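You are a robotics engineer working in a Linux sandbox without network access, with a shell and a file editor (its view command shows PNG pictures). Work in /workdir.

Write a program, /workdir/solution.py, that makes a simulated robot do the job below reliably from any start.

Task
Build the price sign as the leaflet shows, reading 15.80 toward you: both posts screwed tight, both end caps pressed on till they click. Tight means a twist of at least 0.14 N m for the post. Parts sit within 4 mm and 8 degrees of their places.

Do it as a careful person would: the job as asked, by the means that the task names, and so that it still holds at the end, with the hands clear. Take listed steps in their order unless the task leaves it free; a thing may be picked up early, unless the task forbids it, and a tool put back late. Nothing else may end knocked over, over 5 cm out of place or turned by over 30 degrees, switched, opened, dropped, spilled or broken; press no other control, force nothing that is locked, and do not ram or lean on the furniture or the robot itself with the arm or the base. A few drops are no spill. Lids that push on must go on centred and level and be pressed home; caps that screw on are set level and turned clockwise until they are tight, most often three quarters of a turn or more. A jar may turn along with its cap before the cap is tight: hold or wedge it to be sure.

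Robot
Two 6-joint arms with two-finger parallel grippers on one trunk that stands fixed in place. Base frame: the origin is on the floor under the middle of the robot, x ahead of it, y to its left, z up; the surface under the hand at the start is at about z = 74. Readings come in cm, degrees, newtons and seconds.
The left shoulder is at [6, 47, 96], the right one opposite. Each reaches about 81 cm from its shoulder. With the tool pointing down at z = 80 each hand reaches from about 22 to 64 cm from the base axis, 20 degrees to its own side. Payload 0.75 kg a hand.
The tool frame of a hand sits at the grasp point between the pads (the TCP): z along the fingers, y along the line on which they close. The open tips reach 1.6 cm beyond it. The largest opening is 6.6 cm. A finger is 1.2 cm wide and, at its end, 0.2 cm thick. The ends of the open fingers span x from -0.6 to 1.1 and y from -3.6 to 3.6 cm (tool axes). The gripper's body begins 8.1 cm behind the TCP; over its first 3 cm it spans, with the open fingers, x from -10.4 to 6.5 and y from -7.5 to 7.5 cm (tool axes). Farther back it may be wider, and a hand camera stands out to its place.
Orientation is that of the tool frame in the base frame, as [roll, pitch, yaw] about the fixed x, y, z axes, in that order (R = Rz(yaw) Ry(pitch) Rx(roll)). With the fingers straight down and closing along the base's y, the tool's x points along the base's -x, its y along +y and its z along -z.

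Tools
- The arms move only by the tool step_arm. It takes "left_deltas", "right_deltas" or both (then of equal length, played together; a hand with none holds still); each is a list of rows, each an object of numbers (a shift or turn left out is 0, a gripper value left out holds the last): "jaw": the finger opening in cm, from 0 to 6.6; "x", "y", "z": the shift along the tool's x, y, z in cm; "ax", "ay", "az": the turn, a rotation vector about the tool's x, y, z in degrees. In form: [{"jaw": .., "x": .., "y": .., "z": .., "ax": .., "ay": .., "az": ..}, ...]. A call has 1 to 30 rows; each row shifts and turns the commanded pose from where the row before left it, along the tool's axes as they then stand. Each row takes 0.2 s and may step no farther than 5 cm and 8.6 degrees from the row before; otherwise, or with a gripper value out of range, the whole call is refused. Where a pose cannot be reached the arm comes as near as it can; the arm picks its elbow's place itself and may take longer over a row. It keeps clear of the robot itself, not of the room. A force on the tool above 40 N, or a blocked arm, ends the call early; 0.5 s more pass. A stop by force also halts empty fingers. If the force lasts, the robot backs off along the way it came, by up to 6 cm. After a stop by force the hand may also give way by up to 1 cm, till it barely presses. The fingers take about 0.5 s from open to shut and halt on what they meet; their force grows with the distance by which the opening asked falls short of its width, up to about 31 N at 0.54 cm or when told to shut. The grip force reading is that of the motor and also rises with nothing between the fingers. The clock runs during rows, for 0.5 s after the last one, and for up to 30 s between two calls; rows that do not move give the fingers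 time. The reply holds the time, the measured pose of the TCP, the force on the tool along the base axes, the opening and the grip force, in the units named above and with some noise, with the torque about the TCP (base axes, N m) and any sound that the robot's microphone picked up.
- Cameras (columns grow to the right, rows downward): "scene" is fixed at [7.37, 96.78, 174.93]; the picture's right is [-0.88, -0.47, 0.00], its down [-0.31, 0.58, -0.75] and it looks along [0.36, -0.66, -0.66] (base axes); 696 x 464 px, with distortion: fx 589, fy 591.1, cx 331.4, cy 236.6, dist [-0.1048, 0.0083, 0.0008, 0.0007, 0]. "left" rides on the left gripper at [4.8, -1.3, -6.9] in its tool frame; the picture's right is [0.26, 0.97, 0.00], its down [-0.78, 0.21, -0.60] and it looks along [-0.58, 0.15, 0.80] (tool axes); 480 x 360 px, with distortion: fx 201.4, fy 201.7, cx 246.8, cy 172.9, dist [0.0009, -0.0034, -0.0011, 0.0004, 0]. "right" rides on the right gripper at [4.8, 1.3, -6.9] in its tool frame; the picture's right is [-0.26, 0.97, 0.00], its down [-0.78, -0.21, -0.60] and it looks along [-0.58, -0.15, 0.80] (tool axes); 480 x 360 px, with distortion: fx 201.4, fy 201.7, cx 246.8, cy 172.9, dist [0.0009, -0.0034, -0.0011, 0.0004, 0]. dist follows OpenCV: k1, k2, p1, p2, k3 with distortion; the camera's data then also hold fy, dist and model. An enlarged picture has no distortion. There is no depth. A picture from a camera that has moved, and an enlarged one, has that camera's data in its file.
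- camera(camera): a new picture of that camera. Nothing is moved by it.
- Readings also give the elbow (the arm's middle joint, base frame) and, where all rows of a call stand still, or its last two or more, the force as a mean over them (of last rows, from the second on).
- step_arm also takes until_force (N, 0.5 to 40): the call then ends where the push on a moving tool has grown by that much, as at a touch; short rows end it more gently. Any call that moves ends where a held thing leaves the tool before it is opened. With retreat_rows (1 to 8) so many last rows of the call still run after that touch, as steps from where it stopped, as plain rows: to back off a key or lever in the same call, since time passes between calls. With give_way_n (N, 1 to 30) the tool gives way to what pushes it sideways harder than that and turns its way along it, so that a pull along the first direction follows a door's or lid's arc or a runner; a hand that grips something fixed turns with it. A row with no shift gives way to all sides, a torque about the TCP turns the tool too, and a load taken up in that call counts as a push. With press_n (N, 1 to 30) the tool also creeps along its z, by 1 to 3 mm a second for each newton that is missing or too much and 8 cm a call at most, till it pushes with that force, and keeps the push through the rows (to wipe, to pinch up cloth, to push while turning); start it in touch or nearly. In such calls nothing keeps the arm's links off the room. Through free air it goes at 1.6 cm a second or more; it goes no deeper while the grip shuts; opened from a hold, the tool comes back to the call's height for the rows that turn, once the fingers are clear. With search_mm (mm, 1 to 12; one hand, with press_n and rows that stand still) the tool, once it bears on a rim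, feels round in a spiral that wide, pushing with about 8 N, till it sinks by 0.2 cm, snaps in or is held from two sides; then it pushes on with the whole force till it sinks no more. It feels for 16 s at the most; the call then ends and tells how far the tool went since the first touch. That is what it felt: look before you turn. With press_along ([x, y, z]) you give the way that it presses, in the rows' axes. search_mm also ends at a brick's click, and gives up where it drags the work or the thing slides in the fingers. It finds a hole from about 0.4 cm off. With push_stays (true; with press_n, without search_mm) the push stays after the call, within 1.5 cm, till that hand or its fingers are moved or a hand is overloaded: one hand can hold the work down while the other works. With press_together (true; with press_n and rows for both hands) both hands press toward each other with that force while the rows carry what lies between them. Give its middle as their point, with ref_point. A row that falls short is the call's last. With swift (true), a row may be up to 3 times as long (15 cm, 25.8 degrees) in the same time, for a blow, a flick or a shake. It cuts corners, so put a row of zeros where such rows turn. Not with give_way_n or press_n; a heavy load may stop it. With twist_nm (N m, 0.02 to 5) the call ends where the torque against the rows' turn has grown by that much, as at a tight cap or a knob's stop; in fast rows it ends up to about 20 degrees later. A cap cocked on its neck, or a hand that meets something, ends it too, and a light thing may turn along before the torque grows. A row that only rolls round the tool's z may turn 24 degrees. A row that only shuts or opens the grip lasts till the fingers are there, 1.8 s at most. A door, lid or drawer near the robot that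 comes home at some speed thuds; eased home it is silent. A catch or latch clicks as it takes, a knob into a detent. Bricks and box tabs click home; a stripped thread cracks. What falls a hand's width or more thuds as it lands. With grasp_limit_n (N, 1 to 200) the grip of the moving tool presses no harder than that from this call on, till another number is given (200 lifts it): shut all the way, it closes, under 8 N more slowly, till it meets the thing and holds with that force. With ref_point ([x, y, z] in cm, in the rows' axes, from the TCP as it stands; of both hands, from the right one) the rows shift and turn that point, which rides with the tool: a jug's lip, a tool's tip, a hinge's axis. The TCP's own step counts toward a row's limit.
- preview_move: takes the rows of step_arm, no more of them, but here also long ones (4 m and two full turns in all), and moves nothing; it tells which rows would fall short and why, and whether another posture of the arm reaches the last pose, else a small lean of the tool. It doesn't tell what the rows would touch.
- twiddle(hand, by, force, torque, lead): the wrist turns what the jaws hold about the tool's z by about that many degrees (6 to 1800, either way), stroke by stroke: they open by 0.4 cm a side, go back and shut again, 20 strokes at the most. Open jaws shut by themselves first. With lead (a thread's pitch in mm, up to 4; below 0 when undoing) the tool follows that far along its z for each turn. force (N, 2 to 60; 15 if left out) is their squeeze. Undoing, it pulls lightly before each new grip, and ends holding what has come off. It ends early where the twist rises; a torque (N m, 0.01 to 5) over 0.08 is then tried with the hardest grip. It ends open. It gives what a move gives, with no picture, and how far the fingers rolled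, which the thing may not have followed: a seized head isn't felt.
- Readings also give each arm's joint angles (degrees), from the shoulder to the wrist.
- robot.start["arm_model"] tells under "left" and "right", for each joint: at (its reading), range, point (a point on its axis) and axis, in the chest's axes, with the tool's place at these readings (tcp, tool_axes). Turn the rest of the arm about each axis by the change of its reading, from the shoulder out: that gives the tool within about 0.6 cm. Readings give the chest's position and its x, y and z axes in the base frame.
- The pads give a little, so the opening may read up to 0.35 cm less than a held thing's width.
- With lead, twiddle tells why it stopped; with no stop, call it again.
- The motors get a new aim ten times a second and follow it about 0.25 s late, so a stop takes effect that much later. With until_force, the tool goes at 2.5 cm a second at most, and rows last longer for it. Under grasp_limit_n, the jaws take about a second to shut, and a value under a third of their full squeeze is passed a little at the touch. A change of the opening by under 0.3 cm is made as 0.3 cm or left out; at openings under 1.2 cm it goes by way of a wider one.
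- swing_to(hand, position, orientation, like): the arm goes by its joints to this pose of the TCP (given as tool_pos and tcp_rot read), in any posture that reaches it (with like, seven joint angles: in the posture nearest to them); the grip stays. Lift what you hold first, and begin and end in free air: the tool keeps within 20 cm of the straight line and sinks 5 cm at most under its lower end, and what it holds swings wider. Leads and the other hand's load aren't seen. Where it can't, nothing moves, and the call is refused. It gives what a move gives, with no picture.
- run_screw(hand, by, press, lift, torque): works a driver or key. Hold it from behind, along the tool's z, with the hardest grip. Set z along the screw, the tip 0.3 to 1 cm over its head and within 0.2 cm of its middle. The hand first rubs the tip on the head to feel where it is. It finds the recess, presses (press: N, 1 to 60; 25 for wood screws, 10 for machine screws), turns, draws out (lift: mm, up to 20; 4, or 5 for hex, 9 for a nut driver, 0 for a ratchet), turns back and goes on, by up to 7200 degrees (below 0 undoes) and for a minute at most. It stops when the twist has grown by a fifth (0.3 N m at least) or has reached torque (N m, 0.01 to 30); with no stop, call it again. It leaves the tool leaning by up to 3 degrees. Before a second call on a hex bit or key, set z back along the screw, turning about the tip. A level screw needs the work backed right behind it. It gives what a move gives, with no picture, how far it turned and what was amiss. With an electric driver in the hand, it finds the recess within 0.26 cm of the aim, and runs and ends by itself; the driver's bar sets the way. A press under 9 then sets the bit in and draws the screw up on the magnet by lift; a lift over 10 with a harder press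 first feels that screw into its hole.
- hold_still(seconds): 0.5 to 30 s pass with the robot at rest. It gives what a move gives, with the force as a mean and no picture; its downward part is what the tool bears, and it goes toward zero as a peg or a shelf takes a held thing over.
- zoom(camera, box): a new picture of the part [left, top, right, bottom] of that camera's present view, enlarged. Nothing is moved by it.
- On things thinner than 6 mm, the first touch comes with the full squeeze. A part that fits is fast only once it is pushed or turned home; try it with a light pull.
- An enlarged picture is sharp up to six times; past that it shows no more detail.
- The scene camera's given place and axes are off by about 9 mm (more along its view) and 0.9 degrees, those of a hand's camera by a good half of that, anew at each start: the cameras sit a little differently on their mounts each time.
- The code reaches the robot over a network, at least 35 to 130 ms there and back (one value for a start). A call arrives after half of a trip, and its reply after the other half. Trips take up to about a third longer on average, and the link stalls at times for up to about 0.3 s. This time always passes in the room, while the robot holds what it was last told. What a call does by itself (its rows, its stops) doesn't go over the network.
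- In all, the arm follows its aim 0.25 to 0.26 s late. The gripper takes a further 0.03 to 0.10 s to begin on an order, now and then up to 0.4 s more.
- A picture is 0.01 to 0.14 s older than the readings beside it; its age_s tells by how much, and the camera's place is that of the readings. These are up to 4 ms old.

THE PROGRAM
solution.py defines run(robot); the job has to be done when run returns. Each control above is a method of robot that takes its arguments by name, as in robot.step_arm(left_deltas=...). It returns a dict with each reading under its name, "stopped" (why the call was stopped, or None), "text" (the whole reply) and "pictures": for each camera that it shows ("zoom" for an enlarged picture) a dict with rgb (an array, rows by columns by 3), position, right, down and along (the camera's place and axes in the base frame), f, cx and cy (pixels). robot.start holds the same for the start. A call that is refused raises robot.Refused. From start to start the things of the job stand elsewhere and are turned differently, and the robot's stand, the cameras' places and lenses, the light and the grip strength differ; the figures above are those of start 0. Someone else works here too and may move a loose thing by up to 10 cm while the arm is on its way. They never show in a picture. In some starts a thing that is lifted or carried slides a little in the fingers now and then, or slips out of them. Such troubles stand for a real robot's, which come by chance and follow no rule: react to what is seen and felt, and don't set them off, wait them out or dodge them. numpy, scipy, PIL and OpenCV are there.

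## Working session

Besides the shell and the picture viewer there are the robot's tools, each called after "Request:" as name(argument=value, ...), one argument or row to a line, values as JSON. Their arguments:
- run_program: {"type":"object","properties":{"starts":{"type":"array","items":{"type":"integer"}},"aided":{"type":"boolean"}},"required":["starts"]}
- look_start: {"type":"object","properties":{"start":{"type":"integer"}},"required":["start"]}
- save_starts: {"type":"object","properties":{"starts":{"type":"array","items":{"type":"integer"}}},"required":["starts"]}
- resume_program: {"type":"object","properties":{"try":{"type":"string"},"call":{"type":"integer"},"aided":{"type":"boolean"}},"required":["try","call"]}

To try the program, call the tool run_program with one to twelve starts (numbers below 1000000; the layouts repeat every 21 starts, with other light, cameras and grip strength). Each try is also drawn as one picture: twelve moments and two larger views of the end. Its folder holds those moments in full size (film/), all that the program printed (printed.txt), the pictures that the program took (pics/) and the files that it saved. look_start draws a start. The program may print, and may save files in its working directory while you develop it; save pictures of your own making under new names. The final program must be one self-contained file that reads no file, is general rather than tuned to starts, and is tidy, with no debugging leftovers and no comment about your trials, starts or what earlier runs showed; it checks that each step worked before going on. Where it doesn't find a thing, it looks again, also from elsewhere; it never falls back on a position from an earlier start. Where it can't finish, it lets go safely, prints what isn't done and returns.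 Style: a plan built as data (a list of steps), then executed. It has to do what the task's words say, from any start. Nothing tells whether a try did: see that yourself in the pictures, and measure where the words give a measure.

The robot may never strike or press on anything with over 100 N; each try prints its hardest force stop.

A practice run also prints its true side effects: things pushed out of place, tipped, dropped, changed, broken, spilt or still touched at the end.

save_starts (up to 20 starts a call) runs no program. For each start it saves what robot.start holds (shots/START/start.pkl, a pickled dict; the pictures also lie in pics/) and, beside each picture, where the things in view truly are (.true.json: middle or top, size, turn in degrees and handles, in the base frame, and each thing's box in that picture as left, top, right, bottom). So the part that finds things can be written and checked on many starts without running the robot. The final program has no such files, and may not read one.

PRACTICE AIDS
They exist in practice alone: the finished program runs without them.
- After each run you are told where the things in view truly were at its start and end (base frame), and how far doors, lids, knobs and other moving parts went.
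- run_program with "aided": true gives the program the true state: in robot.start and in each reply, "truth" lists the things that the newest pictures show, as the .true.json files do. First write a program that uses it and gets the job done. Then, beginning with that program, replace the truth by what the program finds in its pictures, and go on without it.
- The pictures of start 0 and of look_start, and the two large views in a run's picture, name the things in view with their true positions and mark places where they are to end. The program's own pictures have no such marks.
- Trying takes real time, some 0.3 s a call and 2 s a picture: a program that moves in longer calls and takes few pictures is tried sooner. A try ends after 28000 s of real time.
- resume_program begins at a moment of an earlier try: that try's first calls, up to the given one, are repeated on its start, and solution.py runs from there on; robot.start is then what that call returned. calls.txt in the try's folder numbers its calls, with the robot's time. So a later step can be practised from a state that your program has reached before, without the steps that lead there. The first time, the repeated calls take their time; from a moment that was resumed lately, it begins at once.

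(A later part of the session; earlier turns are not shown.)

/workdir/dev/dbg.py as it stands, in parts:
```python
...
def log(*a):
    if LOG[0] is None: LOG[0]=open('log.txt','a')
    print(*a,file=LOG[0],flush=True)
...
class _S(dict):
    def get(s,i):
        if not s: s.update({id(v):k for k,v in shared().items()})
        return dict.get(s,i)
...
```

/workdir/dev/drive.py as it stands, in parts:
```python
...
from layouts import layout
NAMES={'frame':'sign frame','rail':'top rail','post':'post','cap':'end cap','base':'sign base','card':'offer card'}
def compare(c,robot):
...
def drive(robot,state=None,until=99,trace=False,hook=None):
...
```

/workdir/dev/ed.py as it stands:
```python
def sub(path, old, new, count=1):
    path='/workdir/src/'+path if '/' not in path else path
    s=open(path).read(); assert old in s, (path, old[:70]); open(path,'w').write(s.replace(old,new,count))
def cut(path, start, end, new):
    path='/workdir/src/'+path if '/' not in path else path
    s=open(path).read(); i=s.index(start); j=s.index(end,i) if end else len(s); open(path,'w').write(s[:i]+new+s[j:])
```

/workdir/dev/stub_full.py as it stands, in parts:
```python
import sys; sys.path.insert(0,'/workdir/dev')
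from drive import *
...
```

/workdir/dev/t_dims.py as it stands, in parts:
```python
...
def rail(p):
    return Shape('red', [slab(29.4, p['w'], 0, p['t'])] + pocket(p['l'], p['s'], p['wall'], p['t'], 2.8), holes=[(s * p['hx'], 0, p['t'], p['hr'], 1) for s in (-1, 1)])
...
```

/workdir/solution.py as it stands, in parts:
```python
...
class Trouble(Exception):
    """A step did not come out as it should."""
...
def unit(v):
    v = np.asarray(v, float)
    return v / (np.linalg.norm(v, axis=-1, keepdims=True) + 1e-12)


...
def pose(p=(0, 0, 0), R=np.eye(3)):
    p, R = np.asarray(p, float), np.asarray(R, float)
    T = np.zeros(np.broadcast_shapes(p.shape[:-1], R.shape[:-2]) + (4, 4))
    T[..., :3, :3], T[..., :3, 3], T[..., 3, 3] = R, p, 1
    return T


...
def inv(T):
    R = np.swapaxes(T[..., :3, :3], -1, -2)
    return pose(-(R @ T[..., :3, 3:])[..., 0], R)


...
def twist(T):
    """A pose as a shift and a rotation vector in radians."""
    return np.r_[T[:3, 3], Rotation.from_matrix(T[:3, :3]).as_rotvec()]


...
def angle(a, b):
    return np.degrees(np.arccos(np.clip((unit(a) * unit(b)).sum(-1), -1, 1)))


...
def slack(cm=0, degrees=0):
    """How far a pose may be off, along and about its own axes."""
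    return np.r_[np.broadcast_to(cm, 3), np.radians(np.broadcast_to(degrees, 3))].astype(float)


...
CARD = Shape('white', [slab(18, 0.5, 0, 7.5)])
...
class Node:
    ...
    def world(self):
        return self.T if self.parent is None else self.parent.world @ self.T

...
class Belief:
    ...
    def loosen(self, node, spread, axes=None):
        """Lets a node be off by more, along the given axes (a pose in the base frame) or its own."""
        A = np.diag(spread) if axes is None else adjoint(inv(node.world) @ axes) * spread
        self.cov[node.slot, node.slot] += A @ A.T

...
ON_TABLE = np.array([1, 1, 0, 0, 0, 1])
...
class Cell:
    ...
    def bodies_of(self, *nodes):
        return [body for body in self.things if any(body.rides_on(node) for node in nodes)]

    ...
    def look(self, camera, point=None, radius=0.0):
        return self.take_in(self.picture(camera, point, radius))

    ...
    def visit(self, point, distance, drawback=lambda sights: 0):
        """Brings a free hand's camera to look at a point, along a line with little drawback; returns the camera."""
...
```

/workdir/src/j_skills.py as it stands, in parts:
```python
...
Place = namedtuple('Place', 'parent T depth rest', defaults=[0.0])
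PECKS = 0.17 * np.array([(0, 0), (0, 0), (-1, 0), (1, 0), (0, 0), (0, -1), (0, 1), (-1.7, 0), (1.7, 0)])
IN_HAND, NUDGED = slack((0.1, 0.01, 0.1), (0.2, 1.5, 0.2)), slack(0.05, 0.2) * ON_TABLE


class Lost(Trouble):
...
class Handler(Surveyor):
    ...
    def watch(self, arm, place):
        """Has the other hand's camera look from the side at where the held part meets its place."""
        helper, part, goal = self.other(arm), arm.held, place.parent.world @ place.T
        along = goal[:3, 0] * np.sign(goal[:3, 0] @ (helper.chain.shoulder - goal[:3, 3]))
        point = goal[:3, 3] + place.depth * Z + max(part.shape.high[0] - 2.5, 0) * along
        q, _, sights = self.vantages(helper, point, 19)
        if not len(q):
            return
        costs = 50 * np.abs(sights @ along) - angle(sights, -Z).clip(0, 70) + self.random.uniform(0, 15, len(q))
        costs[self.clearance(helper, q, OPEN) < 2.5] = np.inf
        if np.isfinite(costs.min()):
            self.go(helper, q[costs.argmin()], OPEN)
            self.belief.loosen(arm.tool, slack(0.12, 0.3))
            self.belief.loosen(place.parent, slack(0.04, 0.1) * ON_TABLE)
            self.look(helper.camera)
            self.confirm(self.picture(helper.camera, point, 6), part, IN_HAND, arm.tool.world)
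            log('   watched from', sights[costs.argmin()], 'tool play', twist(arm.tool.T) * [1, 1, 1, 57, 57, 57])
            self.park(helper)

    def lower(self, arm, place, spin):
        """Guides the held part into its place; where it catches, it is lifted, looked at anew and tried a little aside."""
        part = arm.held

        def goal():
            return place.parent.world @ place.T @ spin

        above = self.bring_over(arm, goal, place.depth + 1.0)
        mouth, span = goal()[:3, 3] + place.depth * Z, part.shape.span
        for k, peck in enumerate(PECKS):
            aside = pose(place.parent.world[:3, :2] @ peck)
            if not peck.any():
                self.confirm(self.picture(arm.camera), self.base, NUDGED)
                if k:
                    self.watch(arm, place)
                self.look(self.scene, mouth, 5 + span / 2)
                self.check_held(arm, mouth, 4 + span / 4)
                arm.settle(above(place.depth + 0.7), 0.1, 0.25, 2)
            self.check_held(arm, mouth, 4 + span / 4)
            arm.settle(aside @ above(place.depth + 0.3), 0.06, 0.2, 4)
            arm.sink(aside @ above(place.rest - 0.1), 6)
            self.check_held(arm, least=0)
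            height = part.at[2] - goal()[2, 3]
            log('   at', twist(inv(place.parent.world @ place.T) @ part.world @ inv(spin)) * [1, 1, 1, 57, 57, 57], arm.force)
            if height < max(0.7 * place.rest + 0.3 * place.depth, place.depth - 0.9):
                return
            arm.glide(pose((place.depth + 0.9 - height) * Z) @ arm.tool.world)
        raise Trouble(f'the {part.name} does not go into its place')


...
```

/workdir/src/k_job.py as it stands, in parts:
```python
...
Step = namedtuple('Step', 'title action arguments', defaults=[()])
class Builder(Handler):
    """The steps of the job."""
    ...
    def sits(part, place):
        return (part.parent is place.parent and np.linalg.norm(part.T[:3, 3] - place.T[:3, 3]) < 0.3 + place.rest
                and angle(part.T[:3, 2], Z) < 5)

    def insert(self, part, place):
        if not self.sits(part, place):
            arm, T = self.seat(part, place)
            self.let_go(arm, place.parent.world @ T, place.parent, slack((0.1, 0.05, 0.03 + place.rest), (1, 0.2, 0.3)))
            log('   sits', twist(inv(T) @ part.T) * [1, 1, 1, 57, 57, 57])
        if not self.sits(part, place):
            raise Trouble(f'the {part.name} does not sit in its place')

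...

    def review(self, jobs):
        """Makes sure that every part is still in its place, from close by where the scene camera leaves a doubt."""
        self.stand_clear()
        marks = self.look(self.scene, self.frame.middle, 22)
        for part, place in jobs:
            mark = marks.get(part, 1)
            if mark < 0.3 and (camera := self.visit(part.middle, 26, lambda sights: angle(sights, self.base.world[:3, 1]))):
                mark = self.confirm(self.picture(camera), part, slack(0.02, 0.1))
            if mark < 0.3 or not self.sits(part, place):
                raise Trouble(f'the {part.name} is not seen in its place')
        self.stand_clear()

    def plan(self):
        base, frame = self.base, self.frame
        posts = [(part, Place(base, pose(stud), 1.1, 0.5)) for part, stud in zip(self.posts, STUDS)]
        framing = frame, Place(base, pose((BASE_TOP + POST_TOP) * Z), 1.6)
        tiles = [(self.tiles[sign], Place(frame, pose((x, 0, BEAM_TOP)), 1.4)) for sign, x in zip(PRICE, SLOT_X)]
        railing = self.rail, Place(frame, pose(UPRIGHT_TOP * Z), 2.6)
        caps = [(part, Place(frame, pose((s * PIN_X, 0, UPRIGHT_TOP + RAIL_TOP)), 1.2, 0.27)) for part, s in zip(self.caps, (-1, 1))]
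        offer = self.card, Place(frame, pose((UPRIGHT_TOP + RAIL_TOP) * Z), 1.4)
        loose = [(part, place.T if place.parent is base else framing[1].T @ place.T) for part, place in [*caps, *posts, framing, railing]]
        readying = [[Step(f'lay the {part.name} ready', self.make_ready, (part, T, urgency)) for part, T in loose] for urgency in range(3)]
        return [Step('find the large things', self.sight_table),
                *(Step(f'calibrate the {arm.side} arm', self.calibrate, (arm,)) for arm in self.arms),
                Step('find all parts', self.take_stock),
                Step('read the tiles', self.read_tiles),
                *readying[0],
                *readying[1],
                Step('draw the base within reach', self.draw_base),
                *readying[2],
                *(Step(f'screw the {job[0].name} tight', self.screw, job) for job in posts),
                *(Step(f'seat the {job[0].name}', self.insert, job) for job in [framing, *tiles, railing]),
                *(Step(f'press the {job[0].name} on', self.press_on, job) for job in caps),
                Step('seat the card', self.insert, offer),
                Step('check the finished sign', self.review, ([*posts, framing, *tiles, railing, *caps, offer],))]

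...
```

```bash
cd /workdir; cp -r src src_bak9; python3 - <<'E'
import sys; sys.path.insert(0,'dev')
from ed import *
sub('j_skills.py','''            self.belief.loosen(place.parent, slack(0.04, 0.1) * ON_TABLE)
            self.look(helper.camera)
''','''            self.belief.loosen(place.parent, slack(0.04, 0.1) * ON_TABLE)
            if part is self.card:
                self.belief.loosen(part, FACE_ON, part.world @ pose(CARD.middle))
            self.look(helper.camera)
''')
sub('j_skills.py','''                if k:
                    self.watch(arm, place)
''','''                if k or part is self.card:
                    self.watch(arm, place)
''')
sub('j_skills.py','''slack(0.05, 0.2) * ON_TABLE
''','''slack(0.05, 0.2) * ON_TABLE
FACE_ON = slack((0.5, 0, 0.5), (0, 3, 0))  # errors in the card's pose that only a view of its face reveals
''')
sub('k_job.py','''    def review(self, jobs):''','''    def confront(self, part):
        """Brings a hand's camera to look at a part of the sign from as far in front as it can; returns the camera."""
        return self.visit(part.middle, 26, lambda sights: 2 * angle(sights, self.base.world[:3, 1]))

    def crown(self, card, place):
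        """Seats the card and measures it from in front, since it may have come to rest on one end of its slot."""
        self.insert(card, place)
        camera = self.confront(card)
        if camera is None:
            return
        self.belief.loosen(card, FACE_ON, card.world @ pose(CARD.middle))
        self.look(camera)
        marks = self.look(camera, card.middle, 11)
        log('   front', twist(inv(place.T) @ card.T) * [1, 1, 1, 57, 57, 57], [marks.get(body) for body in self.bodies_of(card)], unit(card.middle - camera.at))
        if max(marks.get(body, 0) for body in self.bodies_of(card)) < 0.5 or not self.sits(card, place):
            raise Trouble('the card is not seen to be down in its slot')

    def review(self, jobs):''')
sub('k_job.py','''(camera := self.visit(part.middle, 26, lambda sights: angle(sights, self.base.world[:3, 1]))):''','''(camera := self.confront(part)):''')
sub('k_job.py',"Step('seat the card', self.insert, offer)","Step('seat the card', self.crown, offer)")
E
cat > dev/stub_card.py <<'E'
import sys, os; sys.path.insert(0,'/workdir/dev')
from drive import *
SEEN={}
def tell(c,tag):
    for t in c.robot.truth: SEEN[t['name']]=t
    if 'offer card' in SEEN and 'top rail' in SEEN:
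        true=np.subtract(SEEN['offer card']['centre'],SEEN['top rail']['centre']); bel=c.card.middle-c.rail.middle
        log('      >>',tag,'true',true,'tilt',SEEN['offer card']['tilt'],'belief-true',bel-true,'fresh' if any(t['name']=='offer card' for t in c.robot.truth) else 'STALE')
def run(robot):
    n=int(os.getcwd().split('start')[-1].split('/')[0]) if 'start' in os.getcwd() else int(abs(robot.start['left_ft_force'][0]*10+robot.start['right_tool_pos'][0]*100))
    mode,sign=n%3,(1 if n%2 else -1); log('MODE',os.getcwd(),mode,sign); once=[True]
    oh,ow,ol,oc=Builder.check_held,Builder.watch,Builder.lower,Builder.crown
    def check_held(s,arm,*a,**k):
        oh(s,arm,*a,**k)
        if arm.held is s.card: tell(s,'held')
    def watch(s,arm,place):
        if arm.held is s.card and mode==1 and once[0]:
            once[0]=False; s.card.T=s.card.T@pose(sign*np.array([1.0,0,-0.8])); tell(s,'spoilt')
        ow(s,arm,place)
        if arm.held is s.card: tell(s,'watched')
    def lower(s,arm,place,spin):
        if arm.held is s.card and mode==2 and once[0]:
            once[0]=False; place=Place(place.parent,place.T@pose((sign*(0.5+0.15*(n%5)),0,0)),2.2,0.7)
        ol(s,arm,place,spin)
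    def crown(s,*a):
        try: oc(s,*a)
        finally:
            if s.card.parent is s.frame: tell(s,'crowned')
    Builder.check_held,Builder.watch,Builder.lower,Builder.crown=check_held,watch,lower,crown
    drive(robot)
E
cp dev/stub_card.py solution.py; python3 -c "import solution"; head -3 runs/053_start328/log.txt; grep -rn "getcwd" dev/*.py | head
```

```text
## 0 find the large things call 0 cpu 1 wall 0
  v001 [7] scene f522 0.0s  (0)
   examine rack scene [51.12 37.76 74.9 ] -90.0 1.0 [0.92 0.9  0.9  0.9 ]
dev/stub_card.py:10:    n=int(os.getcwd().split('start')[-1].split('/')[0]) if 'start' in os.getcwd() else int(abs(robot.start['left_ft_force'][0]*10+robot.start['right_tool_pos'][0]*100))
dev/stub_card.py:11:    mode,sign=n%3,(1 if n%2 else -1); log('MODE',os.getcwd(),mode,sign); once=[True]
dev/x_card.py:4:  depth,squeeze=V[int(os.getcwd().split('start')[-1])]
```

```bash
cd /workdir; python3 - <<'E'
import sys; sys.path.insert(0,'dev')
from ed import *
sub('dev/stub_card.py',"mode,sign=n%3,(1 if n%2 else -1)","mode,sign={1001:(0,1),350:(1,1),358:(0,1),359:(1,-1),356:(2,1),357:(0,1),341:(2,-1),342:(1,1),343:(2,1),344:(1,-1),345:(2,-1),379:(0,1)}.get(n,(0,1))")
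sub('dev/stub_card.py',",2.2,0.7)",",2.5,0.7)")
E
cp dev/stub_card.py solution.py
```

```text
(no output)
```

Request:
run_program(
  starts=[1001,350,358,359,356,357,341,342,343,344,345,379],
  aided=true,
)

```text
start 1001: the program ran to its end; ended at 1517 s after 1266 calls; force stops 4, the hardest at 40 N; side effects: none; picture: runs/055_start1001/film.png
truly, at the start (base frame, cm): sign frame middle [50.2, -22.9, 79.5], turned 94.0 degrees; figure one tile middle [56.5, 31.9, 77.6], turned -90.0 degrees; figure five tile middle [63.5, 42.7, 77.6], turned -90.0 degrees; point tile middle [56.5, 37.3, 77.6], turned -90.0 degrees; figure eight tile middle [56.5, 48.1, 77.6], turned -90.0 degrees; figure zero tile middle [63.5, 48.1, 77.6], turned -90.0 degrees; top rail middle [61.1, -22.7, 75.4], turned -88.0 degrees; offer card middle [69.0, -20.0, 78.1], turned -90.0 degrees; post middle [38.4, 42.7, 75.2], turned 50.0 degrees; post middle [48.5, 3.0, 75.2], turned 64.0 degrees; end cap middle [47.8, 17.0, 75.1], turned 159.0 degrees; end cap middle [55.8, 18.0, 75.1], turned 27.0 degrees
truly, at the end (base frame, cm): sign frame middle [35.7, 3.5, 89.0], turned -94.0 degrees; figure one tile middle [36.2, 9.9, 88.7], turned -94.0 degrees; figure five tile middle [35.9, 5.6, 88.7], turned -94.0 degrees; point tile middle [35.6, 1.3, 88.7], turned -94.0 degrees; figure eight tile middle [35.4, -2.9, 88.7], turned -94.0 degrees; figure zero tile middle [35.1, -7.2, 88.7], turned -94.0 degrees; top rail middle [35.7, 3.6, 93.3], turned -94.0 degrees; offer card middle [35.8, 3.6, 97.1], turned -94.0 degrees; post middle [36.4, 12.5, 80.2], turned 163.0 degrees; post middle [35.2, -5.4, 80.2], turned -5.0 degrees; end cap middle [34.9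, -10.0, 94.4], turned 63.0 degrees; end cap middle [36.6, 17.1, 94.4], turned -155.0 degrees

start 350: the program ran to its end; ended at 1532 s after 1274 calls; force stops 4, the hardest at 40 N; side effects: none; picture: runs/055_start350/film.png
truly, at the start (base frame, cm): sign frame middle [50.2, -22.9, 79.5], turned 94.0 degrees; figure one tile middle [56.5, 31.9, 77.6], turned -90.0 degrees; figure five tile middle [63.5, 42.7, 77.6], turned -90.0 degrees; point tile middle [56.5, 37.3, 77.6], turned -90.0 degrees; figure eight tile middle [56.5, 48.1, 77.6], turned -90.0 degrees; figure zero tile middle [63.5, 48.1, 77.6], turned -90.0 degrees; top rail middle [61.1, -22.7, 75.4], turned -88.0 degrees; offer card middle [69.0, -20.0, 78.1], turned -90.0 degrees; post middle [38.4, 42.7, 75.2], turned 50.0 degrees; post middle [48.5, 3.0, 75.2], turned 64.0 degrees; end cap middle [47.8, 17.0, 75.1], turned 159.0 degrees; end cap middle [55.8, 18.0, 75.1], turned 27.0 degrees; sign base middle [65.0, 10.0, 75.2], turned -90.0 degrees; figure nine tile middle [63.5, 31.9, 77.6], turned -90.0 degrees
truly, at the end (base frame, cm): sign frame middle [36.3, 4.2, 89.0], turned -86.0 degrees; figure one tile middle [35.8, 10.6, 88.7], turned -86.0 degrees; figure five tile middle [36.2, 6.4, 88.7], turned -85.0 degrees; point tile middle [36.5, 2.1, 88.7], turned -86.0 degrees; top rail middle [36.3, 4.3, 93.3], turned -86.0 degrees; offer card middle [36.4, 4.3, 97.1], turned -86.0 degrees; post middle [35.6, 13.2, 80.2], turned 108.0 degrees; post middle [36.9, -4.8, 80.2], turned 80.0 degrees; end cap middle [37.3, -9.3, 94.4], turned -73.0 degrees; end cap middle [35.3, 17.8, 94.4], turned -172.0 degrees

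start 358: the program ran to its end; ended at 1516 s after 1191 calls; force stops 0; side effects: none; picture: runs/055_start358/film.png
truly, at the start (base frame, cm): sign frame middle [48.8, -20.1, 79.5], turned -68.0 degrees; figure one tile middle [56.5, 31.9, 77.6], turned -90.0 degrees; figure five tile middle [63.5, 42.7, 77.6], turned -90.0 degrees; point tile middle [56.5, 37.3, 77.6], turned -90.0 degrees; figure eight tile middle [56.5, 48.1, 77.6], turned -90.0 degrees; figure zero tile middle [63.5, 48.1, 77.6], turned -90.0 degrees; top rail middle [60.2, -21.3, 75.4], turned -85.0 degrees; offer card middle [69.0, -20.0, 78.1], turned -90.0 degrees; post middle [46.2, 44.2, 75.2], turned -129.0 degrees; post middle [50.4, 2.4, 75.2], turned -15.0 degrees; end cap middle [48.1, 21.6, 75.1], turned -46.0 degrees; end cap middle [53.8, 16.2, 75.1], turned 63.0 degrees; figure nine tile middle [63.5, 31.9, 77.6], turned -90.0 degrees; sign base middle [65.0, 10.0, 75.2], turned -90.0 degrees; figure three tile middle [56.5, 42.7, 77.6], turned -90.0 degrees; figure six tile middle [63.5, 37.3, 77.6], turned -90.0 degrees
truly, at the end (base frame, cm): sign frame middle [35.3, 4.0, 89.0], turned -87.0 degrees; figure one tile middle [34.9, 10.4, 88.7], turned -86.0 degrees; figure five tile middle [35.2, 6.1, 88.7], turned -86.0 degrees; point tile middle [35.5, 1.8, 88.7], turned -87.0 degrees; figure eight tile middle [35.7, -2.5, 88.7], turned -87.0 degrees; figure zero tile middle [35.9, -6.8, 88.7], turned -87.0 degrees; top rail middle [35.3, 4.0, 93.3], turned -87.0 degrees; offer card middle [35.3, 4.1, 97.1], turned -87.0 degrees; post middle [34.7, 12.9, 80.2], turned 48.0 degrees; post middle [35.8, -5.0, 80.2], turned -167.0 degrees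; end cap middle [34.5, 17.5, 94.4], turned 115.0 degrees; end cap middle [36.1, -9.6, 94.4], turned 83.0 degrees

start 359: the program ran to its end; ended at 1366 s after 1135 calls; force stops 8, the hardest at 40 N; side effects: none; picture: runs/055_start359/film.png
truly, at the start (base frame, cm): sign frame middle [46.2, -29.7, 79.5], turned -92.0 degrees; figure one tile middle [56.5, 31.9, 77.6], turned -90.0 degrees; figure five tile middle [63.5, 42.7, 77.6], turned -90.0 degrees; point tile middle [56.5, 37.3, 77.6], turned -90.0 degrees; figure eight tile middle [56.5, 48.1, 77.6], turned -90.0 degrees; figure zero tile middle [63.5, 48.1, 77.6], turned -90.0 degrees; top rail middle [41.2, -7.8, 75.4], turned -16.0 degrees; offer card middle [69.0, -20.0, 78.1], turned -90.0 degrees; post middle [48.6, 22.7, 75.2], turned -95.0 degrees; post middle [51.9, 10.2, 75.2], turned -91.0 degrees; end cap middle [55.2, 19.8, 75.1], turned 157.0 degrees; end cap middle [46.1, 9.2, 75.1], turned -51.0 degrees; sign base middle [65.0, 10.0, 75.2], turned -90.0 degrees
truly, at the end (base frame, cm): sign frame middle [34.2, 3.9, 89.0], turned -85.0 degrees; figure one tile middle [33.6, 10.3, 88.7], turned -85.0 degrees; figure five tile middle [34.0, 6.0, 88.7], turned -85.0 degrees; point tile middle [34.4, 1.7, 88.7], turned -84.0 degrees; figure eight tile middle [34.8, -2.6, 88.7], turned -85.0 degrees; figure zero tile middle [35.2, -6.8, 88.7], turned -85.0 degrees; top rail middle [34.2, 4.0, 93.3], turned 95.0 degrees; offer card middle [34.2, 4.0, 97.1], turned -85.0 degrees; post middle [33.3, 12.8, 80.2], turned 26.0 degrees; post middle [34.9, -5.1, 80.2], turned -50.0 degrees; end cap middle [33.0, 17.4, 94.4], turned 84.0 degrees; end cap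 middle [35.4, -9.6, 94.4], turned 43.0 degrees; figure three tile middle [56.5, 42.7, 77.6], turned -90.0 degrees

start 356: the program ran to its end; ended at 1430 s after 1152 calls; force stops 0; side effects: none; picture: runs/055_start356/film.png
truly, at the start (base frame, cm): sign frame middle [34.9, -7.6, 79.5], turned -91.0 degrees; figure one tile middle [56.5, 31.9, 77.6], turned -90.0 degrees; figure five tile middle [63.5, 42.7, 77.6], turned -90.0 degrees; point tile middle [56.5, 37.3, 77.6], turned -90.0 degrees; figure eight tile middle [56.5, 48.1, 77.6], turned -90.0 degrees; figure zero tile middle [63.5, 48.1, 77.6], turned -90.0 degrees; top rail middle [46.1, -17.8, 75.4], turned 100.0 degrees; offer card middle [69.0, -20.0, 78.1], turned -90.0 degrees; post middle [45.4, 21.4, 75.2], turned -1.0 degrees; post middle [50.0, 5.2, 75.2], turned -130.0 degrees; end cap middle [49.5, 35.1, 75.1], turned 166.0 degrees; end cap middle [51.3, 12.8, 75.1], turned -37.0 degrees; sign base middle [65.0, 10.0, 75.2], turned -90.0 degrees; figure nine tile middle [63.5, 31.9, 77.6], turned -90.0 degrees
truly, at the end (base frame, cm): sign frame middle [35.3, 3.6, 89.0], turned -87.0 degrees; figure one tile middle [35.0, 10.1, 88.7], turned -87.0 degrees; figure five tile middle [35.2, 5.7, 88.7], turned -87.0 degrees; point tile middle [35.4, 1.5, 88.7], turned -87.0 degrees; top rail middle [35.3, 3.7, 93.3], turned 93.0 degrees; offer card middle [35.3, 3.7, 97.1], turned -87.0 degrees; post middle [34.9, 12.6, 80.2], turned -87.0 degrees; post middle [35.7, -5.4, 80.2], turned 31.0 degrees; end cap middle [34.6, 17.2, 94.4], turned -128.0 degrees; end cap middle [36.0, -10.0, 94.4], turned 39.0 degrees
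Trying to seat the card: the card is not where it was

start 357: the program ran to its end; ended at 1425 s after 1126 calls; force stops 0; side effects: none; picture: runs/055_start357/film.png
truly, at the start (base frame, cm): sign frame middle [49.7, -29.2, 79.5], turned -86.0 degrees; figure one tile middle [51.5, 26.9, 77.6], turned -90.0 degrees; figure five tile middle [58.5, 37.7, 77.6], turned -90.0 degrees; point tile middle [51.5, 32.3, 77.6], turned -90.0 degrees; figure eight tile middle [51.5, 43.1, 77.6], turned -90.0 degrees; figure zero tile middle [58.5, 43.1, 77.6], turned -90.0 degrees; top rail middle [57.0, -29.0, 75.4], turned -96.0 degrees; offer card middle [64.0, -25.0, 78.1], turned -90.0 degrees; post middle [44.1, 11.6, 75.2], turned -101.0 degrees; post middle [69.8, -22.9, 75.2], turned -74.0 degrees; end cap middle [38.6, 8.8, 75.1], turned -174.0 degrees; end cap middle [40.0, -13.2, 75.1], turned 108.0 degrees; sign base middle [60.0, 5.0, 75.2], turned -90.0 degrees; figure nine tile middle [58.5, 26.9, 77.6], turned -90.0 degrees; figure three tile middle [51.5, 37.7, 77.6], turned -90.0 degrees; figure six tile middle [58.5, 32.3, 77.6], turned -90.0 degrees
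truly, at the end (base frame, cm): sign frame middle [36.5, 4.6, 89.0], turned -88.0 degrees; figure one tile middle [36.3, 11.0, 88.7], turned -88.0 degrees; figure five tile middle [36.4, 6.8, 88.7], turned -88.0 degrees; point tile middle [36.5, 2.5, 88.7], turned -88.0 degrees; figure eight tile middle [36.7, -1.8, 88.7], turned -88.0 degrees; figure zero tile middle [36.8, -6.1, 88.7], turned -88.0 degrees; top rail middle [36.5, 4.7, 93.3], turned -88.0 degrees; offer card middle [36.5, 4.7, 97.1], turned -88.0 degrees; post middle [36.2, 13.6, 80.2], turned -90.0 degrees; post middle [36.8, -4.4, 80.2], turned -169.0 degrees; end cap middle [36.1, 18.2, 94.4], turned 115.0 degrees; end cap middle [36.9, -8.9, 94.4], turned -176.0 degrees
Trying to seat the card: the right arm cannot go straight there

start 341: the program ran to its end; ended at 1601 s after 1295 calls; force stops 2, the hardest at 40 N; side effects: none; picture: runs/055_start341/film.png
truly, at the start (base frame, cm): sign frame middle [53.8, -30.6, 79.5], turned -78.0 degrees; figure one tile middle [51.5, 26.9, 77.6], turned -90.0 degrees; figure five tile middle [58.5, 37.7, 77.6], turned -90.0 degrees; point tile middle [51.5, 32.3, 77.6], turned -90.0 degrees; figure eight tile middle [51.5, 43.1, 77.6], turned -90.0 degrees; figure zero tile middle [58.5, 43.1, 77.6], turned -90.0 degrees; top rail middle [30.6, -10.2, 75.4], turned 79.0 degrees; offer card middle [64.0, -25.0, 78.1], turned -90.0 degrees; post middle [45.1, 16.7, 75.2], turned 160.0 degrees; post middle [43.0, 4.8, 75.2], turned -19.0 degrees; end cap middle [51.2, 11.2, 75.1], turned 6.0 degrees; end cap middle [49.2, -5.2, 75.1], turned -111.0 degrees; figure nine tile middle [58.5, 26.9, 77.6], turned -90.0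 degrees; sign base middle [60.0, 5.0, 75.2], turned -90.0 degrees; figure three tile middle [51.5, 37.7, 77.6], turned -90.0 degrees; figure six tile middle [58.5, 32.3, 77.6], turned -90.0 degrees
truly, at the end (base frame, cm): sign frame middle [36.3, 3.5, 89.0], turned -86.0 degrees; figure one tile middle [35.9, 9.9, 88.7], turned -86.0 degrees; figure five tile middle [36.2, 5.6, 88.7], turned -86.0 degrees; point tile middle [36.5, 1.4, 88.7], turned -86.0 degrees; figure eight tile middle [36.8, -2.9, 88.7], turned -86.0 degrees; figure zero tile middle [37.0, -7.2, 88.7], turned -86.0 degrees; top rail middle [36.3, 3.6, 93.3], turned -86.0 degrees; offer card middle [36.4, 3.6, 97.1], turned -86.0 degrees; post middle [35.8, 12.5, 80.2], turned 92.0 degrees; post middle [36.9, -5.5, 80.2], turned -61.0 degrees; end cap middle [35.5, 17.1, 94.4], turned -20.0 degrees; end cap middle [37.2, -10.0, 94.4], turned -88.0 degrees
Trying to screw the left post tight: the left post does not go into its place
Trying to seat the card: the card is not seen to be down in its slot

start 342: the program ran to its end; ended at 1383 s after 1114 calls; force stops 6, the hardest at 40 N; side effects: none; picture: runs/055_start342/film.png
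truly, at the start (base frame, cm): sign frame middle [36.2, -11.3, 79.5], turned -63.0 degrees; figure one tile middle [56.5, 31.9, 77.6], turned -90.0 degrees; figure five tile middle [63.5, 42.7, 77.6], turned -90.0 degrees; point tile middle [56.5, 37.3, 77.6], turned -90.0 degrees; figure eight tile middle [56.5, 48.1, 77.6], turned -90.0 degrees; figure zero tile middle [63.5, 48.1, 77.6], turned -90.0 degrees; top rail middle [54.5, -20.3, 75.4], turned -73.0 degrees; offer card middle [69.0, -20.0, 78.1], turned -90.0 degrees; post middle [41.7, 24.6, 75.2], turned -158.0 degrees; post middle [53.9, 6.7, 75.2], turned 122.0 degrees; end cap middle [49.6, 21.3, 75.1], turned -98.0 degrees; end cap middle [42.2, 9.3, 75.1], turned -180.0 degrees
truly, at the end (base frame, cm): sign frame middle [35.2, 3.3, 89.0], turned -87.0 degrees; figure one tile middle [34.9, 9.7, 88.7], turned -87.0 degrees; figure five tile middle [35.1, 5.4, 88.7], turned -87.0 degrees; point tile middle [35.3, 1.2, 88.7], turned -87.0 degrees; figure eight tile middle [35.6, -3.2, 88.7], turned -87.0 degrees; figure zero tile middle [35.8, -7.4, 88.7], turned -87.0 degrees; top rail middle [35.2, 3.3, 93.3], turned -87.0 degrees; offer card middle [35.3, 3.3, 97.1], turned -87.0 degrees; post middle [34.7, 12.3, 80.2], turned -178.0 degrees; post middle [35.7, -5.7, 80.2], turned -40.0 degrees; end cap middle [34.5, 16.9, 94.4], turned -23.0 degrees; end cap middle [35.9, -10.3, 94.4], turned 126.0 degrees
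Trying to draw the base within reach: the base is not where it was
Trying to draw the base within reach: the base is not where it was

start 343: the program ran to its end; ended at 1456 s after 1179 calls; force stops 0; side effects: none; picture: runs/055_start343/film.png
truly, at the start (base frame, cm): sign frame middle [35.1, -20.7, 79.5], turned 130.0 degrees; figure one tile middle [51.5, 31.9, 77.6], turned -90.0 degrees; figure five tile middle [58.5, 42.7, 77.6], turned -90.0 degrees; point tile middle [51.5, 37.3, 77.6], turned -90.0 degrees; figure eight tile middle [51.5, 48.1, 77.6], turned -90.0 degrees; figure zero tile middle [58.5, 48.1, 77.6], turned -90.0 degrees; top rail middle [56.9, -25.5, 75.4], turned -84.0 degrees; offer card middle [64.0, -20.0, 78.1], turned -90.0 degrees; post middle [37.0, 34.6, 75.2], turned 116.0 degrees; post middle [47.5, -1.2, 75.2], turned -25.0 degrees; end cap middle [71.4, 23.7, 75.1], turned -52.0 degrees; end cap middle [47.1, 14.2, 75.1], turned 52.0 degrees; sign base middle [60.0, 10.0, 75.2], turned -90.0 degrees; figure nine tile middle [58.5, 31.9, 77.6], turned -90.0 degrees; figure three tile middle [51.5, 42.7, 77.6], turned -90.0 degrees; figure six tile middle [58.5, 37.3, 77.6], turned -90.0 degrees
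truly, at the end (base frame, cm): sign frame middle [36.3, 3.7, 89.0], turned -93.0 degrees; figure one tile middle [36.6, 10.1, 88.7], turned -93.0 degrees; figure five tile middle [36.4, 5.8, 88.7], turned -93.0 degrees; point tile middle [36.2, 1.5, 88.7], turned -93.0 degrees; figure eight tile middle [36.0, -2.7, 88.7], turned -93.0 degrees; figure zero tile middle [35.8, -7.0, 88.7], turned -93.0 degrees; top rail middle [36.3, 3.7, 93.3], turned -93.0 degrees; offer card middle [36.4, 3.8, 97.1], turned -93.0 degrees; post middle [36.8, 12.7, 80.2], turned -12.0 degrees; post middle [35.9, -5.3, 80.2], turned 91.0 degrees; end cap middle [37.0, 17.3, 94.4], turned -138.0 degrees; end cap middle [35.6, -9.9, 94.4], turned -113.0 degrees
Trying to lay the left post ready: the left post is not where it was
Trying to seat the card: the card is not seen to be down in its slot

start 344: the program ran to its end; ended at 1743 s after 1461 calls; force stops 7, the hardest at 40 N; side effects: none; picture: runs/055_start344/film.png
truly, at the start (base frame, cm): sign frame middle [54.6, -23.4, 79.5], turned -84.0 degrees; figure one tile middle [56.5, 31.9, 77.6], turned -90.0 degrees; figure five tile middle [63.5, 42.7, 77.6], turned -90.0 degrees; point tile middle [56.5, 37.3, 77.6], turned -90.0 degrees; figure eight tile middle [56.5, 48.1, 77.6], turned -90.0 degrees; figure zero tile middle [63.5, 48.1, 77.6], turned -90.0 degrees; top rail middle [62.6, -25.1, 75.4], turned -92.0 degrees; offer card middle [69.0, -20.0, 78.1], turned -90.0 degrees; post middle [47.2, 38.6, 75.2], turned -149.0 degrees; post middle [44.4, -11.3, 75.2], turned 47.0 degrees; end cap middle [50.2, 14.1, 75.1], turned 15.0 degrees; end cap middle [56.6, 4.3, 75.1],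 turned -163.0 degrees
truly, at the end (base frame, cm): sign frame middle [35.1, 3.6, 89.0], turned -90.0 degrees; figure one tile middle [35.2, 10.1, 88.7], turned -90.0 degrees; figure five tile middle [35.2, 5.7, 88.7], turned -90.0 degrees; point tile middle [35.1, 1.4, 88.7], turned -90.0 degrees; figure eight tile middle [35.1, -2.9, 88.7], turned -90.0 degrees; figure zero tile middle [35.1, -7.2, 88.7], turned -90.0 degrees; top rail middle [35.1, 3.5, 93.3], turned -90.0 degrees; offer card middle [35.1, 3.5, 97.1], turned -90.0 degrees; post middle [35.2, 12.6, 80.2], turned -165.0 degrees; post middle [35.0, -5.4, 80.2], turned 149.0 degrees; end cap middle [35.2, 17.2, 94.4], turned 108.0 degrees; end cap middle [35.0, -10.0, 94.4], turned 150.0 degrees
Trying to lay the left post ready: the left post is not where it was
Trying to seat the card: the card does not go into its place

start 345: the program ran to its end; ended at 1376 s after 1123 calls; force stops 0; side effects: none; picture: runs/055_start345/film.png
truly, at the start (base frame, cm): sign frame middle [49.5, -26.6, 79.5], turned 89.0 degrees; figure one tile middle [46.5, 31.9, 77.6], turned -90.0 degrees; figure five tile middle [53.5, 42.7, 77.6], turned -90.0 degrees; point tile middle [46.5, 37.3, 77.6], turned -90.0 degrees; figure eight tile middle [46.5, 48.1, 77.6], turned -90.0 degrees; figure zero tile middle [53.5, 48.1, 77.6], turned -90.0 degrees; top rail middle [31.5, -25.5, 75.4], turned -75.0 degrees; offer card middle [59.0, -20.0, 78.1], turned -90.0 degrees; post middle [42.6, 23.3, 75.2], turned -178.0 degrees; post middle [38.2, 15.6, 75.2], turned 10.0 degrees; end cap middle [39.3, 36.9, 75.1], turned -96.0 degrees; end cap middle [45.7, 3.5, 75.1], turned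 -113.0 degrees; figure nine tile middle [53.5, 31.9, 77.6], turned -90.0 degrees; sign base middle [55.0, 10.0, 75.2], turned -90.0 degrees; figure six tile middle [53.5, 37.3, 77.6], turned -90.0 degrees; figure three tile middle [46.5, 42.7, 77.6], turned -90.0 degrees
truly, at the end (base frame, cm): sign frame middle [36.4, 5.8, 89.0], turned -90.0 degrees; figure one tile middle [36.4, 12.2, 88.7], turned -90.0 degrees; figure five tile middle [36.5, 8.0, 88.7], turned -90.0 degrees; point tile middle [36.5, 3.7, 88.7], turned -90.0 degrees; figure eight tile middle [36.5, -0.6, 88.7], turned -90.0 degrees; figure zero tile middle [36.5, -4.9, 88.7], turned -90.0 degrees; top rail middle [36.5, 5.9, 93.3], turned -90.0 degrees; offer card middle [36.5, 5.9, 97.1], turned -89.0 degrees; post middle [36.4, 14.8, 80.2], turned -120.0 degrees; post middle [36.5, -3.2, 80.2], turned -162.0 degrees; end cap middle [36.4, 19.4, 94.4], turned -153.0 degrees; end cap middle [36.5, -7.8, 94.4], turned -131.0 degrees; figure three tile middle [46.5, 42.7, 77.6], turned -90.0 degrees; figure six tile middle [53.5, 37.3, 77.6], turned -90.0 degrees; figure nine tile middle [53.5, 31.9, 77.6], turned -90.0 degrees
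Trying to seat the card: the card is not seen to be down in its slot

start 379: the program ran to its end; ended at 1712 s after 1409 calls; force stops 4, the hardest at 40 N; side effects: none; picture: runs/055_start379/film.png
truly, at the start (base frame, cm): sign frame middle [48.8, -20.1, 79.5], turned -68.0 degrees; figure one tile middle [56.5, 31.9, 77.6], turned -90.0 degrees; figure five tile middle [63.5, 42.7, 77.6], turned -90.0 degrees; point tile middle [56.5, 37.3, 77.6], turned -90.0 degrees; figure eight tile middle [56.5, 48.1, 77.6], turned -90.0 degrees; figure zero tile middle [63.5, 48.1, 77.6], turned -90.0 degrees; top rail middle [60.2, -21.3, 75.4], turned -85.0 degrees; offer card middle [69.0, -20.0, 78.1], turned -90.0 degrees; post middle [46.2, 44.2, 75.2], turned -129.0 degrees; post middle [50.4, 2.4, 75.2], turned -15.0 degrees; end cap middle [48.1, 21.6, 75.1], turned -46.0 degrees; end cap middle [53.8, 16.1, 75.1], turned 63.0 degrees; sign base middle [65.0, 10.0, 75.2], turned -90.0 degrees; figure nine tile middle [63.5, 31.9, 77.6], turned -90.0 degrees; figure three tile middle [56.5, 42.7, 77.6], turned -90.0 degrees; figure six tile middle [63.5, 37.3, 77.6], turned -90.0 degrees
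truly, at the end (base frame, cm): sign frame middle [35.3, 3.8, 89.0], turned -87.0 degrees; figure one tile middle [35.0, 10.2, 88.7], turned -87.0 degrees; figure five tile middle [35.2, 6.0, 88.7], turned -87.0 degrees; point tile middle [35.5, 1.7, 88.7], turned -87.0 degrees; figure eight tile middle [35.7, -2.6, 88.7], turned -87.0 degrees; figure zero tile middle [36.0, -6.9, 88.7], turned -87.0 degrees; top rail middle [35.4, 3.9, 93.3], turned -87.0 degrees; offer card middle [35.4, 3.9, 97.1], turned -87.0 degrees; post middle [34.9, 12.8, 80.2], turned 50.0 degrees; post middle [35.9, -5.1, 80.2], turned -136.0 degrees; end cap middle [34.5, 17.4, 94.4], turned 91.0 degrees; end cap middle [36.1, -9.7, 94.4], turned -30.0 degrees
Trying to press the right cap on: the left arm cannot reach that pose
```

```bash
cd /workdir; for s in 1001 350 358 359 356 357 341 342 343 345 379; do echo "== $s $(grep MODE runs/055_start$s/log.txt | awk '{print $3,$4}')"; sed -n '/seat the card call/,/check the finished/p' runs/055_start$s/log.txt | grep -E "   at |watched from|TROUB|>>|front" | sed -e 's/true \[[^]]*\] tilt//' -e 's/belief-true//' -e 's/  */ /g' -e 's/fresh//' -e 's/tool play.*//' -e 's/>> //' -e 's/\[ /[/g' -e 's/ \]/]/g'| cut -c1-130 | tail -n +3| paste -s -d'|' | cut -c1-1500; done
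```

```text
== 1001 0 1
 watched from [0.61 -0.66 -0.44] | watched 5 [-0.16 -0.08 0.08] | held 5 [-0.06 -0.14 -0.3] | held 4 [0.15 -0.01 -0.22] | held 3 [0.17 -0.11 -0.23] | at [0.28 0.19 1.24 0.21 -1.48 0.11] [-9.8 -13.3 -7.8]| watched from [0.67 -0.56 -0.49] | watched 3 [-0.64 0.36 0.19] | held 3 [-0.27 0.12 0.04] | held 1 [-0.25 0.22 0.01] | held 1 [-0.19 0.32 -0.02] | at [0.02 0.02 1.45 0.29 -1. -0.02] [-7.7 -11.2 -6.8]| held 1 [-0.15 0.28 0.04] | held 2 [-0.1 0.36 -0.04] | at [-0.16 0.19 1.43 1.51 -0.36 0.49] [-6. -8.1 -5.1]| held 2 [-0.09 0.27 -0.] | held 1 [0.15 0.31 -0.07] | at [0.63 0.21 1.41 0.48 -0.95 0.24] [-4.5 -7.6 -6.5]| watched from [0.51 -0.74 -0.44] | watched 2 [-0.14 0.13 0.17] | held 2 [0.03 -0.13 -0.05] | held 0 [0.03 -0.06 0.32] | held 0 [-0.02 0.03 0.24] | at [0.08 -0. 0.32 0.16 -0.39 -0.09] [-7.2 -9.9 -5.9]| front [-0.09 0.04 0.1 0.06 -0.14 0.01] [0.8023209115733271, 0.647887323943662] [0.63 -0.52 -0.58]| crowned 0 [-0.05 0.08 0.02] 
== 350 1 1
 spoilt 1 [0.1 -0.97 -0.66] | watched from [0.67 -0.56 -0.49] | watched 1 [-0.09 0.16 0.26] | held 1 [0.06 0.05 0.24] | held 1 [0.05 -0.03 -0.16] | held 0 [0.02 -0.09 -0.16] | at [0.04 0.15 1.33 0.39 0.35 -0.] [-3.5 -3.5 -3.9]| watched from [0.61 -0.66 -0.44] | watched 0 [-0.42 0.22 0.4] | held 0 [-0.18 -0.15 0.17] | held 1 [-0.11 0.05 0.14] | held 1 [-0.02 -0.03 0.03] | at [0.3 0.06 1.53 1.4 -0.08 0.67] [-9.7 -13.3 -8.2]| held 1 [-0.07 -0.02 0.01] | held 1 [0.08 -0.06 0.09] | at [0.04 -0.01 0.18 1.41 -0.3 0.2] [-12.6 -14.8 -8.1]| front [0.03 0.01 0.16 0.43 -0.51 -0.14] [0.9691098190100419, 0.6551936842171177] [0.56 0.5 -0.66]| crowned 0 [-0.04 -0.03 0.06] 
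== 358 0 1
 watched from [0.64 0.07 -0.76] | watched 1 [-0.33 -0.42 0.54] | held 1 [-0.1 -0.48 0.26] | held 1 [-0.09 -0.5 -0.08] | held 4 [0.18 -0.28 -0.12] | at [-0.22 0.17 0.67 0.22 2.55 -0.07] [-8.4 -10.1 -6.4]| watched from [0.64 0.07 -0.76] | watched 5 [0.17 0.01 -0.35] | held 5 [0.12 -0.06 -0.36] | held 0 [0.09 -0.02 0.31] | held 0 [-0.01 -0.03 0.12] | at [-0.01 0.11 0.22 0.76 0.03 -0.42] [-8.1 -9.8 -6.2]| front [-0.22 0.17 -0.02 -0.16 -0.04 0.24] [0.8183943284610163, 0.6030909330061419] [0.6 0.56 -0.57]| crowned 0 [0.2 0.08 -0.13] 
== 359 1 -1
 spoilt 2 [-0.01 0.95 2.24] | watched from [0.59 -0.51 -0.63] | watched 2 [-0.7 0.19 0.76] | held 2 [-0.12 -0.2 0.5] | held 1 [-0.11 -0.13 0.44] | held 0 [-0.08 -0.07 0.36] | at [-0.06 0.09 1.87 1.03 -0.39 0.37] [7.9 10.9 6.]| watched from [0.53 -0.61 -0.59] | watched 1 [-0.34 0.18 0.28] | held 1 [-0.17 0. 0.12] | held 1 [-0.11 -0.01 0.45] | held 1 [-0.1 0.07 0.32] | at [0.03 -0.09 0.43 0.11 -0.88 -0.02] [4.4 5.5 2.]| front [0. -0.02 0.11 0.52 -0.54 -0.39] [0.8835068285032496, 0.6400296486730159] [0.57 0.66 -0.49]| crowned 0 [0.03 0.08 -0.] 
== 356 2 1
 watched from [0.66 -0.57 -0.5] | watched 3 [-0.07 -0. -0.01] | held 3 [0.06 -0.12 -0.13] | held 2 [0.09 -0.23 0.01] | held 2 [0.22 -0.26 0.02] | at [-0.02 0.04 1.48 -0.04 -0.01 0.09] [-6.1 -7.5 -5.7]| crowned 6 [0.24 0.16 -0.74] |!! TROUBLE seat the card : the card is not where it was| held 6 [-0.08 -0.33 0.08] | held 0 [-0.01 -0.28 0.04] | watched from [0.62 0.61 -0.49] | watched 0 [0.17 -0.04 -0.09] | held 0 [0.01 -0.28 0.01] | held 1 [-0.04 -0.16 0.18] | held 0 [-0.1 -0.03 0.1] | at [-0.01 -0.03 0.15 -0.09 0.15 0.04] [-7.1 9.4 -4.7]| front [-0. -0.02 0.12 0.12 -0.15 0.23] [0.954433515387294, 0.6533930057045214] [0.54 0.47 -0.7]| crowned 0 [-0. -0.02 0.07] 
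== 357 0 1
 held 0 [0.05 -0.19 0.04] | watched from [0.68 -0.45 -0.58] | watched 1 [-0.18 0.03 0.37] | held 1 [-0.1 0.02 0.33] | held 0 [-0.07 -0.1 -0.13] | held 0 [-0.02 0.12 -0.15] | at [-0.15 0. -0.08 0.01 0.28 0.01] [2.3 2.4 0.6]| front [-0.04 0.08 0.1 0.14 -0.29 0.03] [0.9695671666057571, 0.6316993793516137] [0.56 0.49 -0.67]| crowned 0 [0.05 0.06 0.01] 
== 341 2 -1
 watched from [0.65 0.07 -0.76] | watched 1 [0.13 0.05 0.08] | held 1 [0.04 -0.01 0.1] | held 0 [0.15 0.08 0.15] | held 5 [0.14 0.06 0.04] | at [-0.35 0.16 0.79 -0.11 2.87 -0.24] [-3. -4.4 -4.]| front [-0.98 0.07 0.79 0.17 4.13 0.06] [0.5939625041048098, 0.5961111802843553] [0.6 0.59 -0.54]| crowned 5 [0.04 -0.06 0.03] |!! TROUBLE seat the card : the card is not seen to be down in its slot| held 5 [0.01 -0.03 0.07] | held 1 [0.07 -0.05 0.06] | watched from [0.62 0.61 -0.49] | watched 0 [0.13 0.06 -0.24] | held 0 [-0. -0.15 -0.06] | held 2 [-0.05 -0.1 0.16] | held 0 [-0.08 -0.13 0.07] | at [0.09 0.04 0.15 0.78 -0.59 -0.06] [-4. 5.2 -4.8]| front [-0.04 0.03 0.1 0.01 -0.67 0.05] [0.710103923359695, 0.5840129230992269] [0.6 0.56 -0.57]| crowned 0 [-0.04 0.01 0.02] 
== 342 1 1
 spoilt 1 [0.1 -1.16 -0.72] | watched from [0.59 -0.49 -0.64] | watched 1 [-0.06 -0.04 0.29] | held 1 [-0.06 -0.02 0.35] | held 0 [0. -0.08 -0.33] | held 0 [-0.02 -0.14 -0.02] | at [0.18 0.06 0.06 0.29 -2.6 -0.14] [10.1 13.8 5.1]| front [0.11 0.06 0.13 0.24 -0.41 -0.14] [0.8028396366926435, 0.5912457583472133] [0.61 0.55 -0.57]| crowned 0 [-0.01 -0.11 0.04] 
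== 343 2 1
 watched from [0.67 -0.04 -0.74] | watched 1 [-0.07 -0. 0.32] | held 1 [-0.07 -0. 0.25] | held 0 [-0.08 -0.09 -0.13] | held 5 [0.02 0.02 -0.01] | at [0.05 -0.03 0.74 -0.06 -2.25 -0.03] [0.4 1.7 -1.4]| front [1.37 -0.1 0.95 0.16 -5.38 -0.26] [0.9826805562826625, 0.5921348988170355] [0.59 0.46 -0.66]| crowned 5 [-0.06 -0.14 0.19] |!! TROUBLE seat the card : the card is not seen to be down in its slot| held 5 [0.01 -0.02 0.08] | held 0 [0.02 -0.01 0.08] | watched from [0.56 0.7 -0.45] | watched 0 [0.22 0. -0.45] | held 0 [0.07 -0.17 -0.29] | held 1 [-0.01 -0.08 -0.03] | held 0 [0.02 0.1 -0.11] | at [-0.17 0.05 -0.05 0.64 0.6 -0.26] [-7.1 8.4 -7.]| front [-0.08 0.06 0.11 0.27 -0.23 0.14] [0.7934357392585883, 0.6858043987980801] [0.65 -0.51 -0.57]| crowned 0 [-0.05 -0.04 0.05] 
== 345 2 -1
 watched from [0.72 0.01 -0.7] | watched 0 [0.08 -0.01 -0.09] | held 0 [0.01 -0.04 -0.08] | held 1 [-0.03 -0.02 0.13] | held 4 [0.04 -0.13 0.17] | at [0.02 0.06 0.92 0.1 1.42 0.02] [-8.7 -11.1 -7.]| front [-0.9 0.05 0.86 0.55 4.73 0.23] [0.7014801715874254, 0.6798892525994048] [0.65 -0.5 -0.57]| crowned 5 [0.01 -0.03 0.1] |!! TROUBLE seat the card : the card is not seen to be down in its slot| held 4 [-0.03 -0.11 0.09] | held 0 [-0.04 -0.2 0.12] | watched from [0.62 0.53 -0.58] | watched 0 [-0.06 -0.1 -0.03] | held 0 [-0.07 -0.12 -0.02] | held 1 [-0.04 -0.17 0.06] | held 1 [-0.08 -0.06 0.11] | at [0.06 0.02 0.17 -0.18 -0.34 -0.11] [-6.2 7.3 -5.9]| front [-0.08 -0.01 0.07 0.15 -0.14 0.02] [0.8867815476797843, 0.65] [0.63 -0.59 -0.49]| crowned 0 [-0.03 0.07 0.01] 
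== 379 0 1
 watched from [0.65 0.08 -0.76] | watched 1 [0.23 0. -0.19] | held 1 [0.07 -0.06 -0.08] | held 0 [-0.06 -0.01 0.17] | held 0 [-0.04 0.06 0.06] | at [0.04 0.08 0.11 0.35 -0.25 0.02] [-7.5 -10.3 -6.4]| front [-0.04 0.09 0.05 0.08 -0.17 0.03] [0.8532945312928413, 0.587616387535544] [0.6 0.55 -0.58]| crowned 0 [0.08 0.03 -0.] 
```

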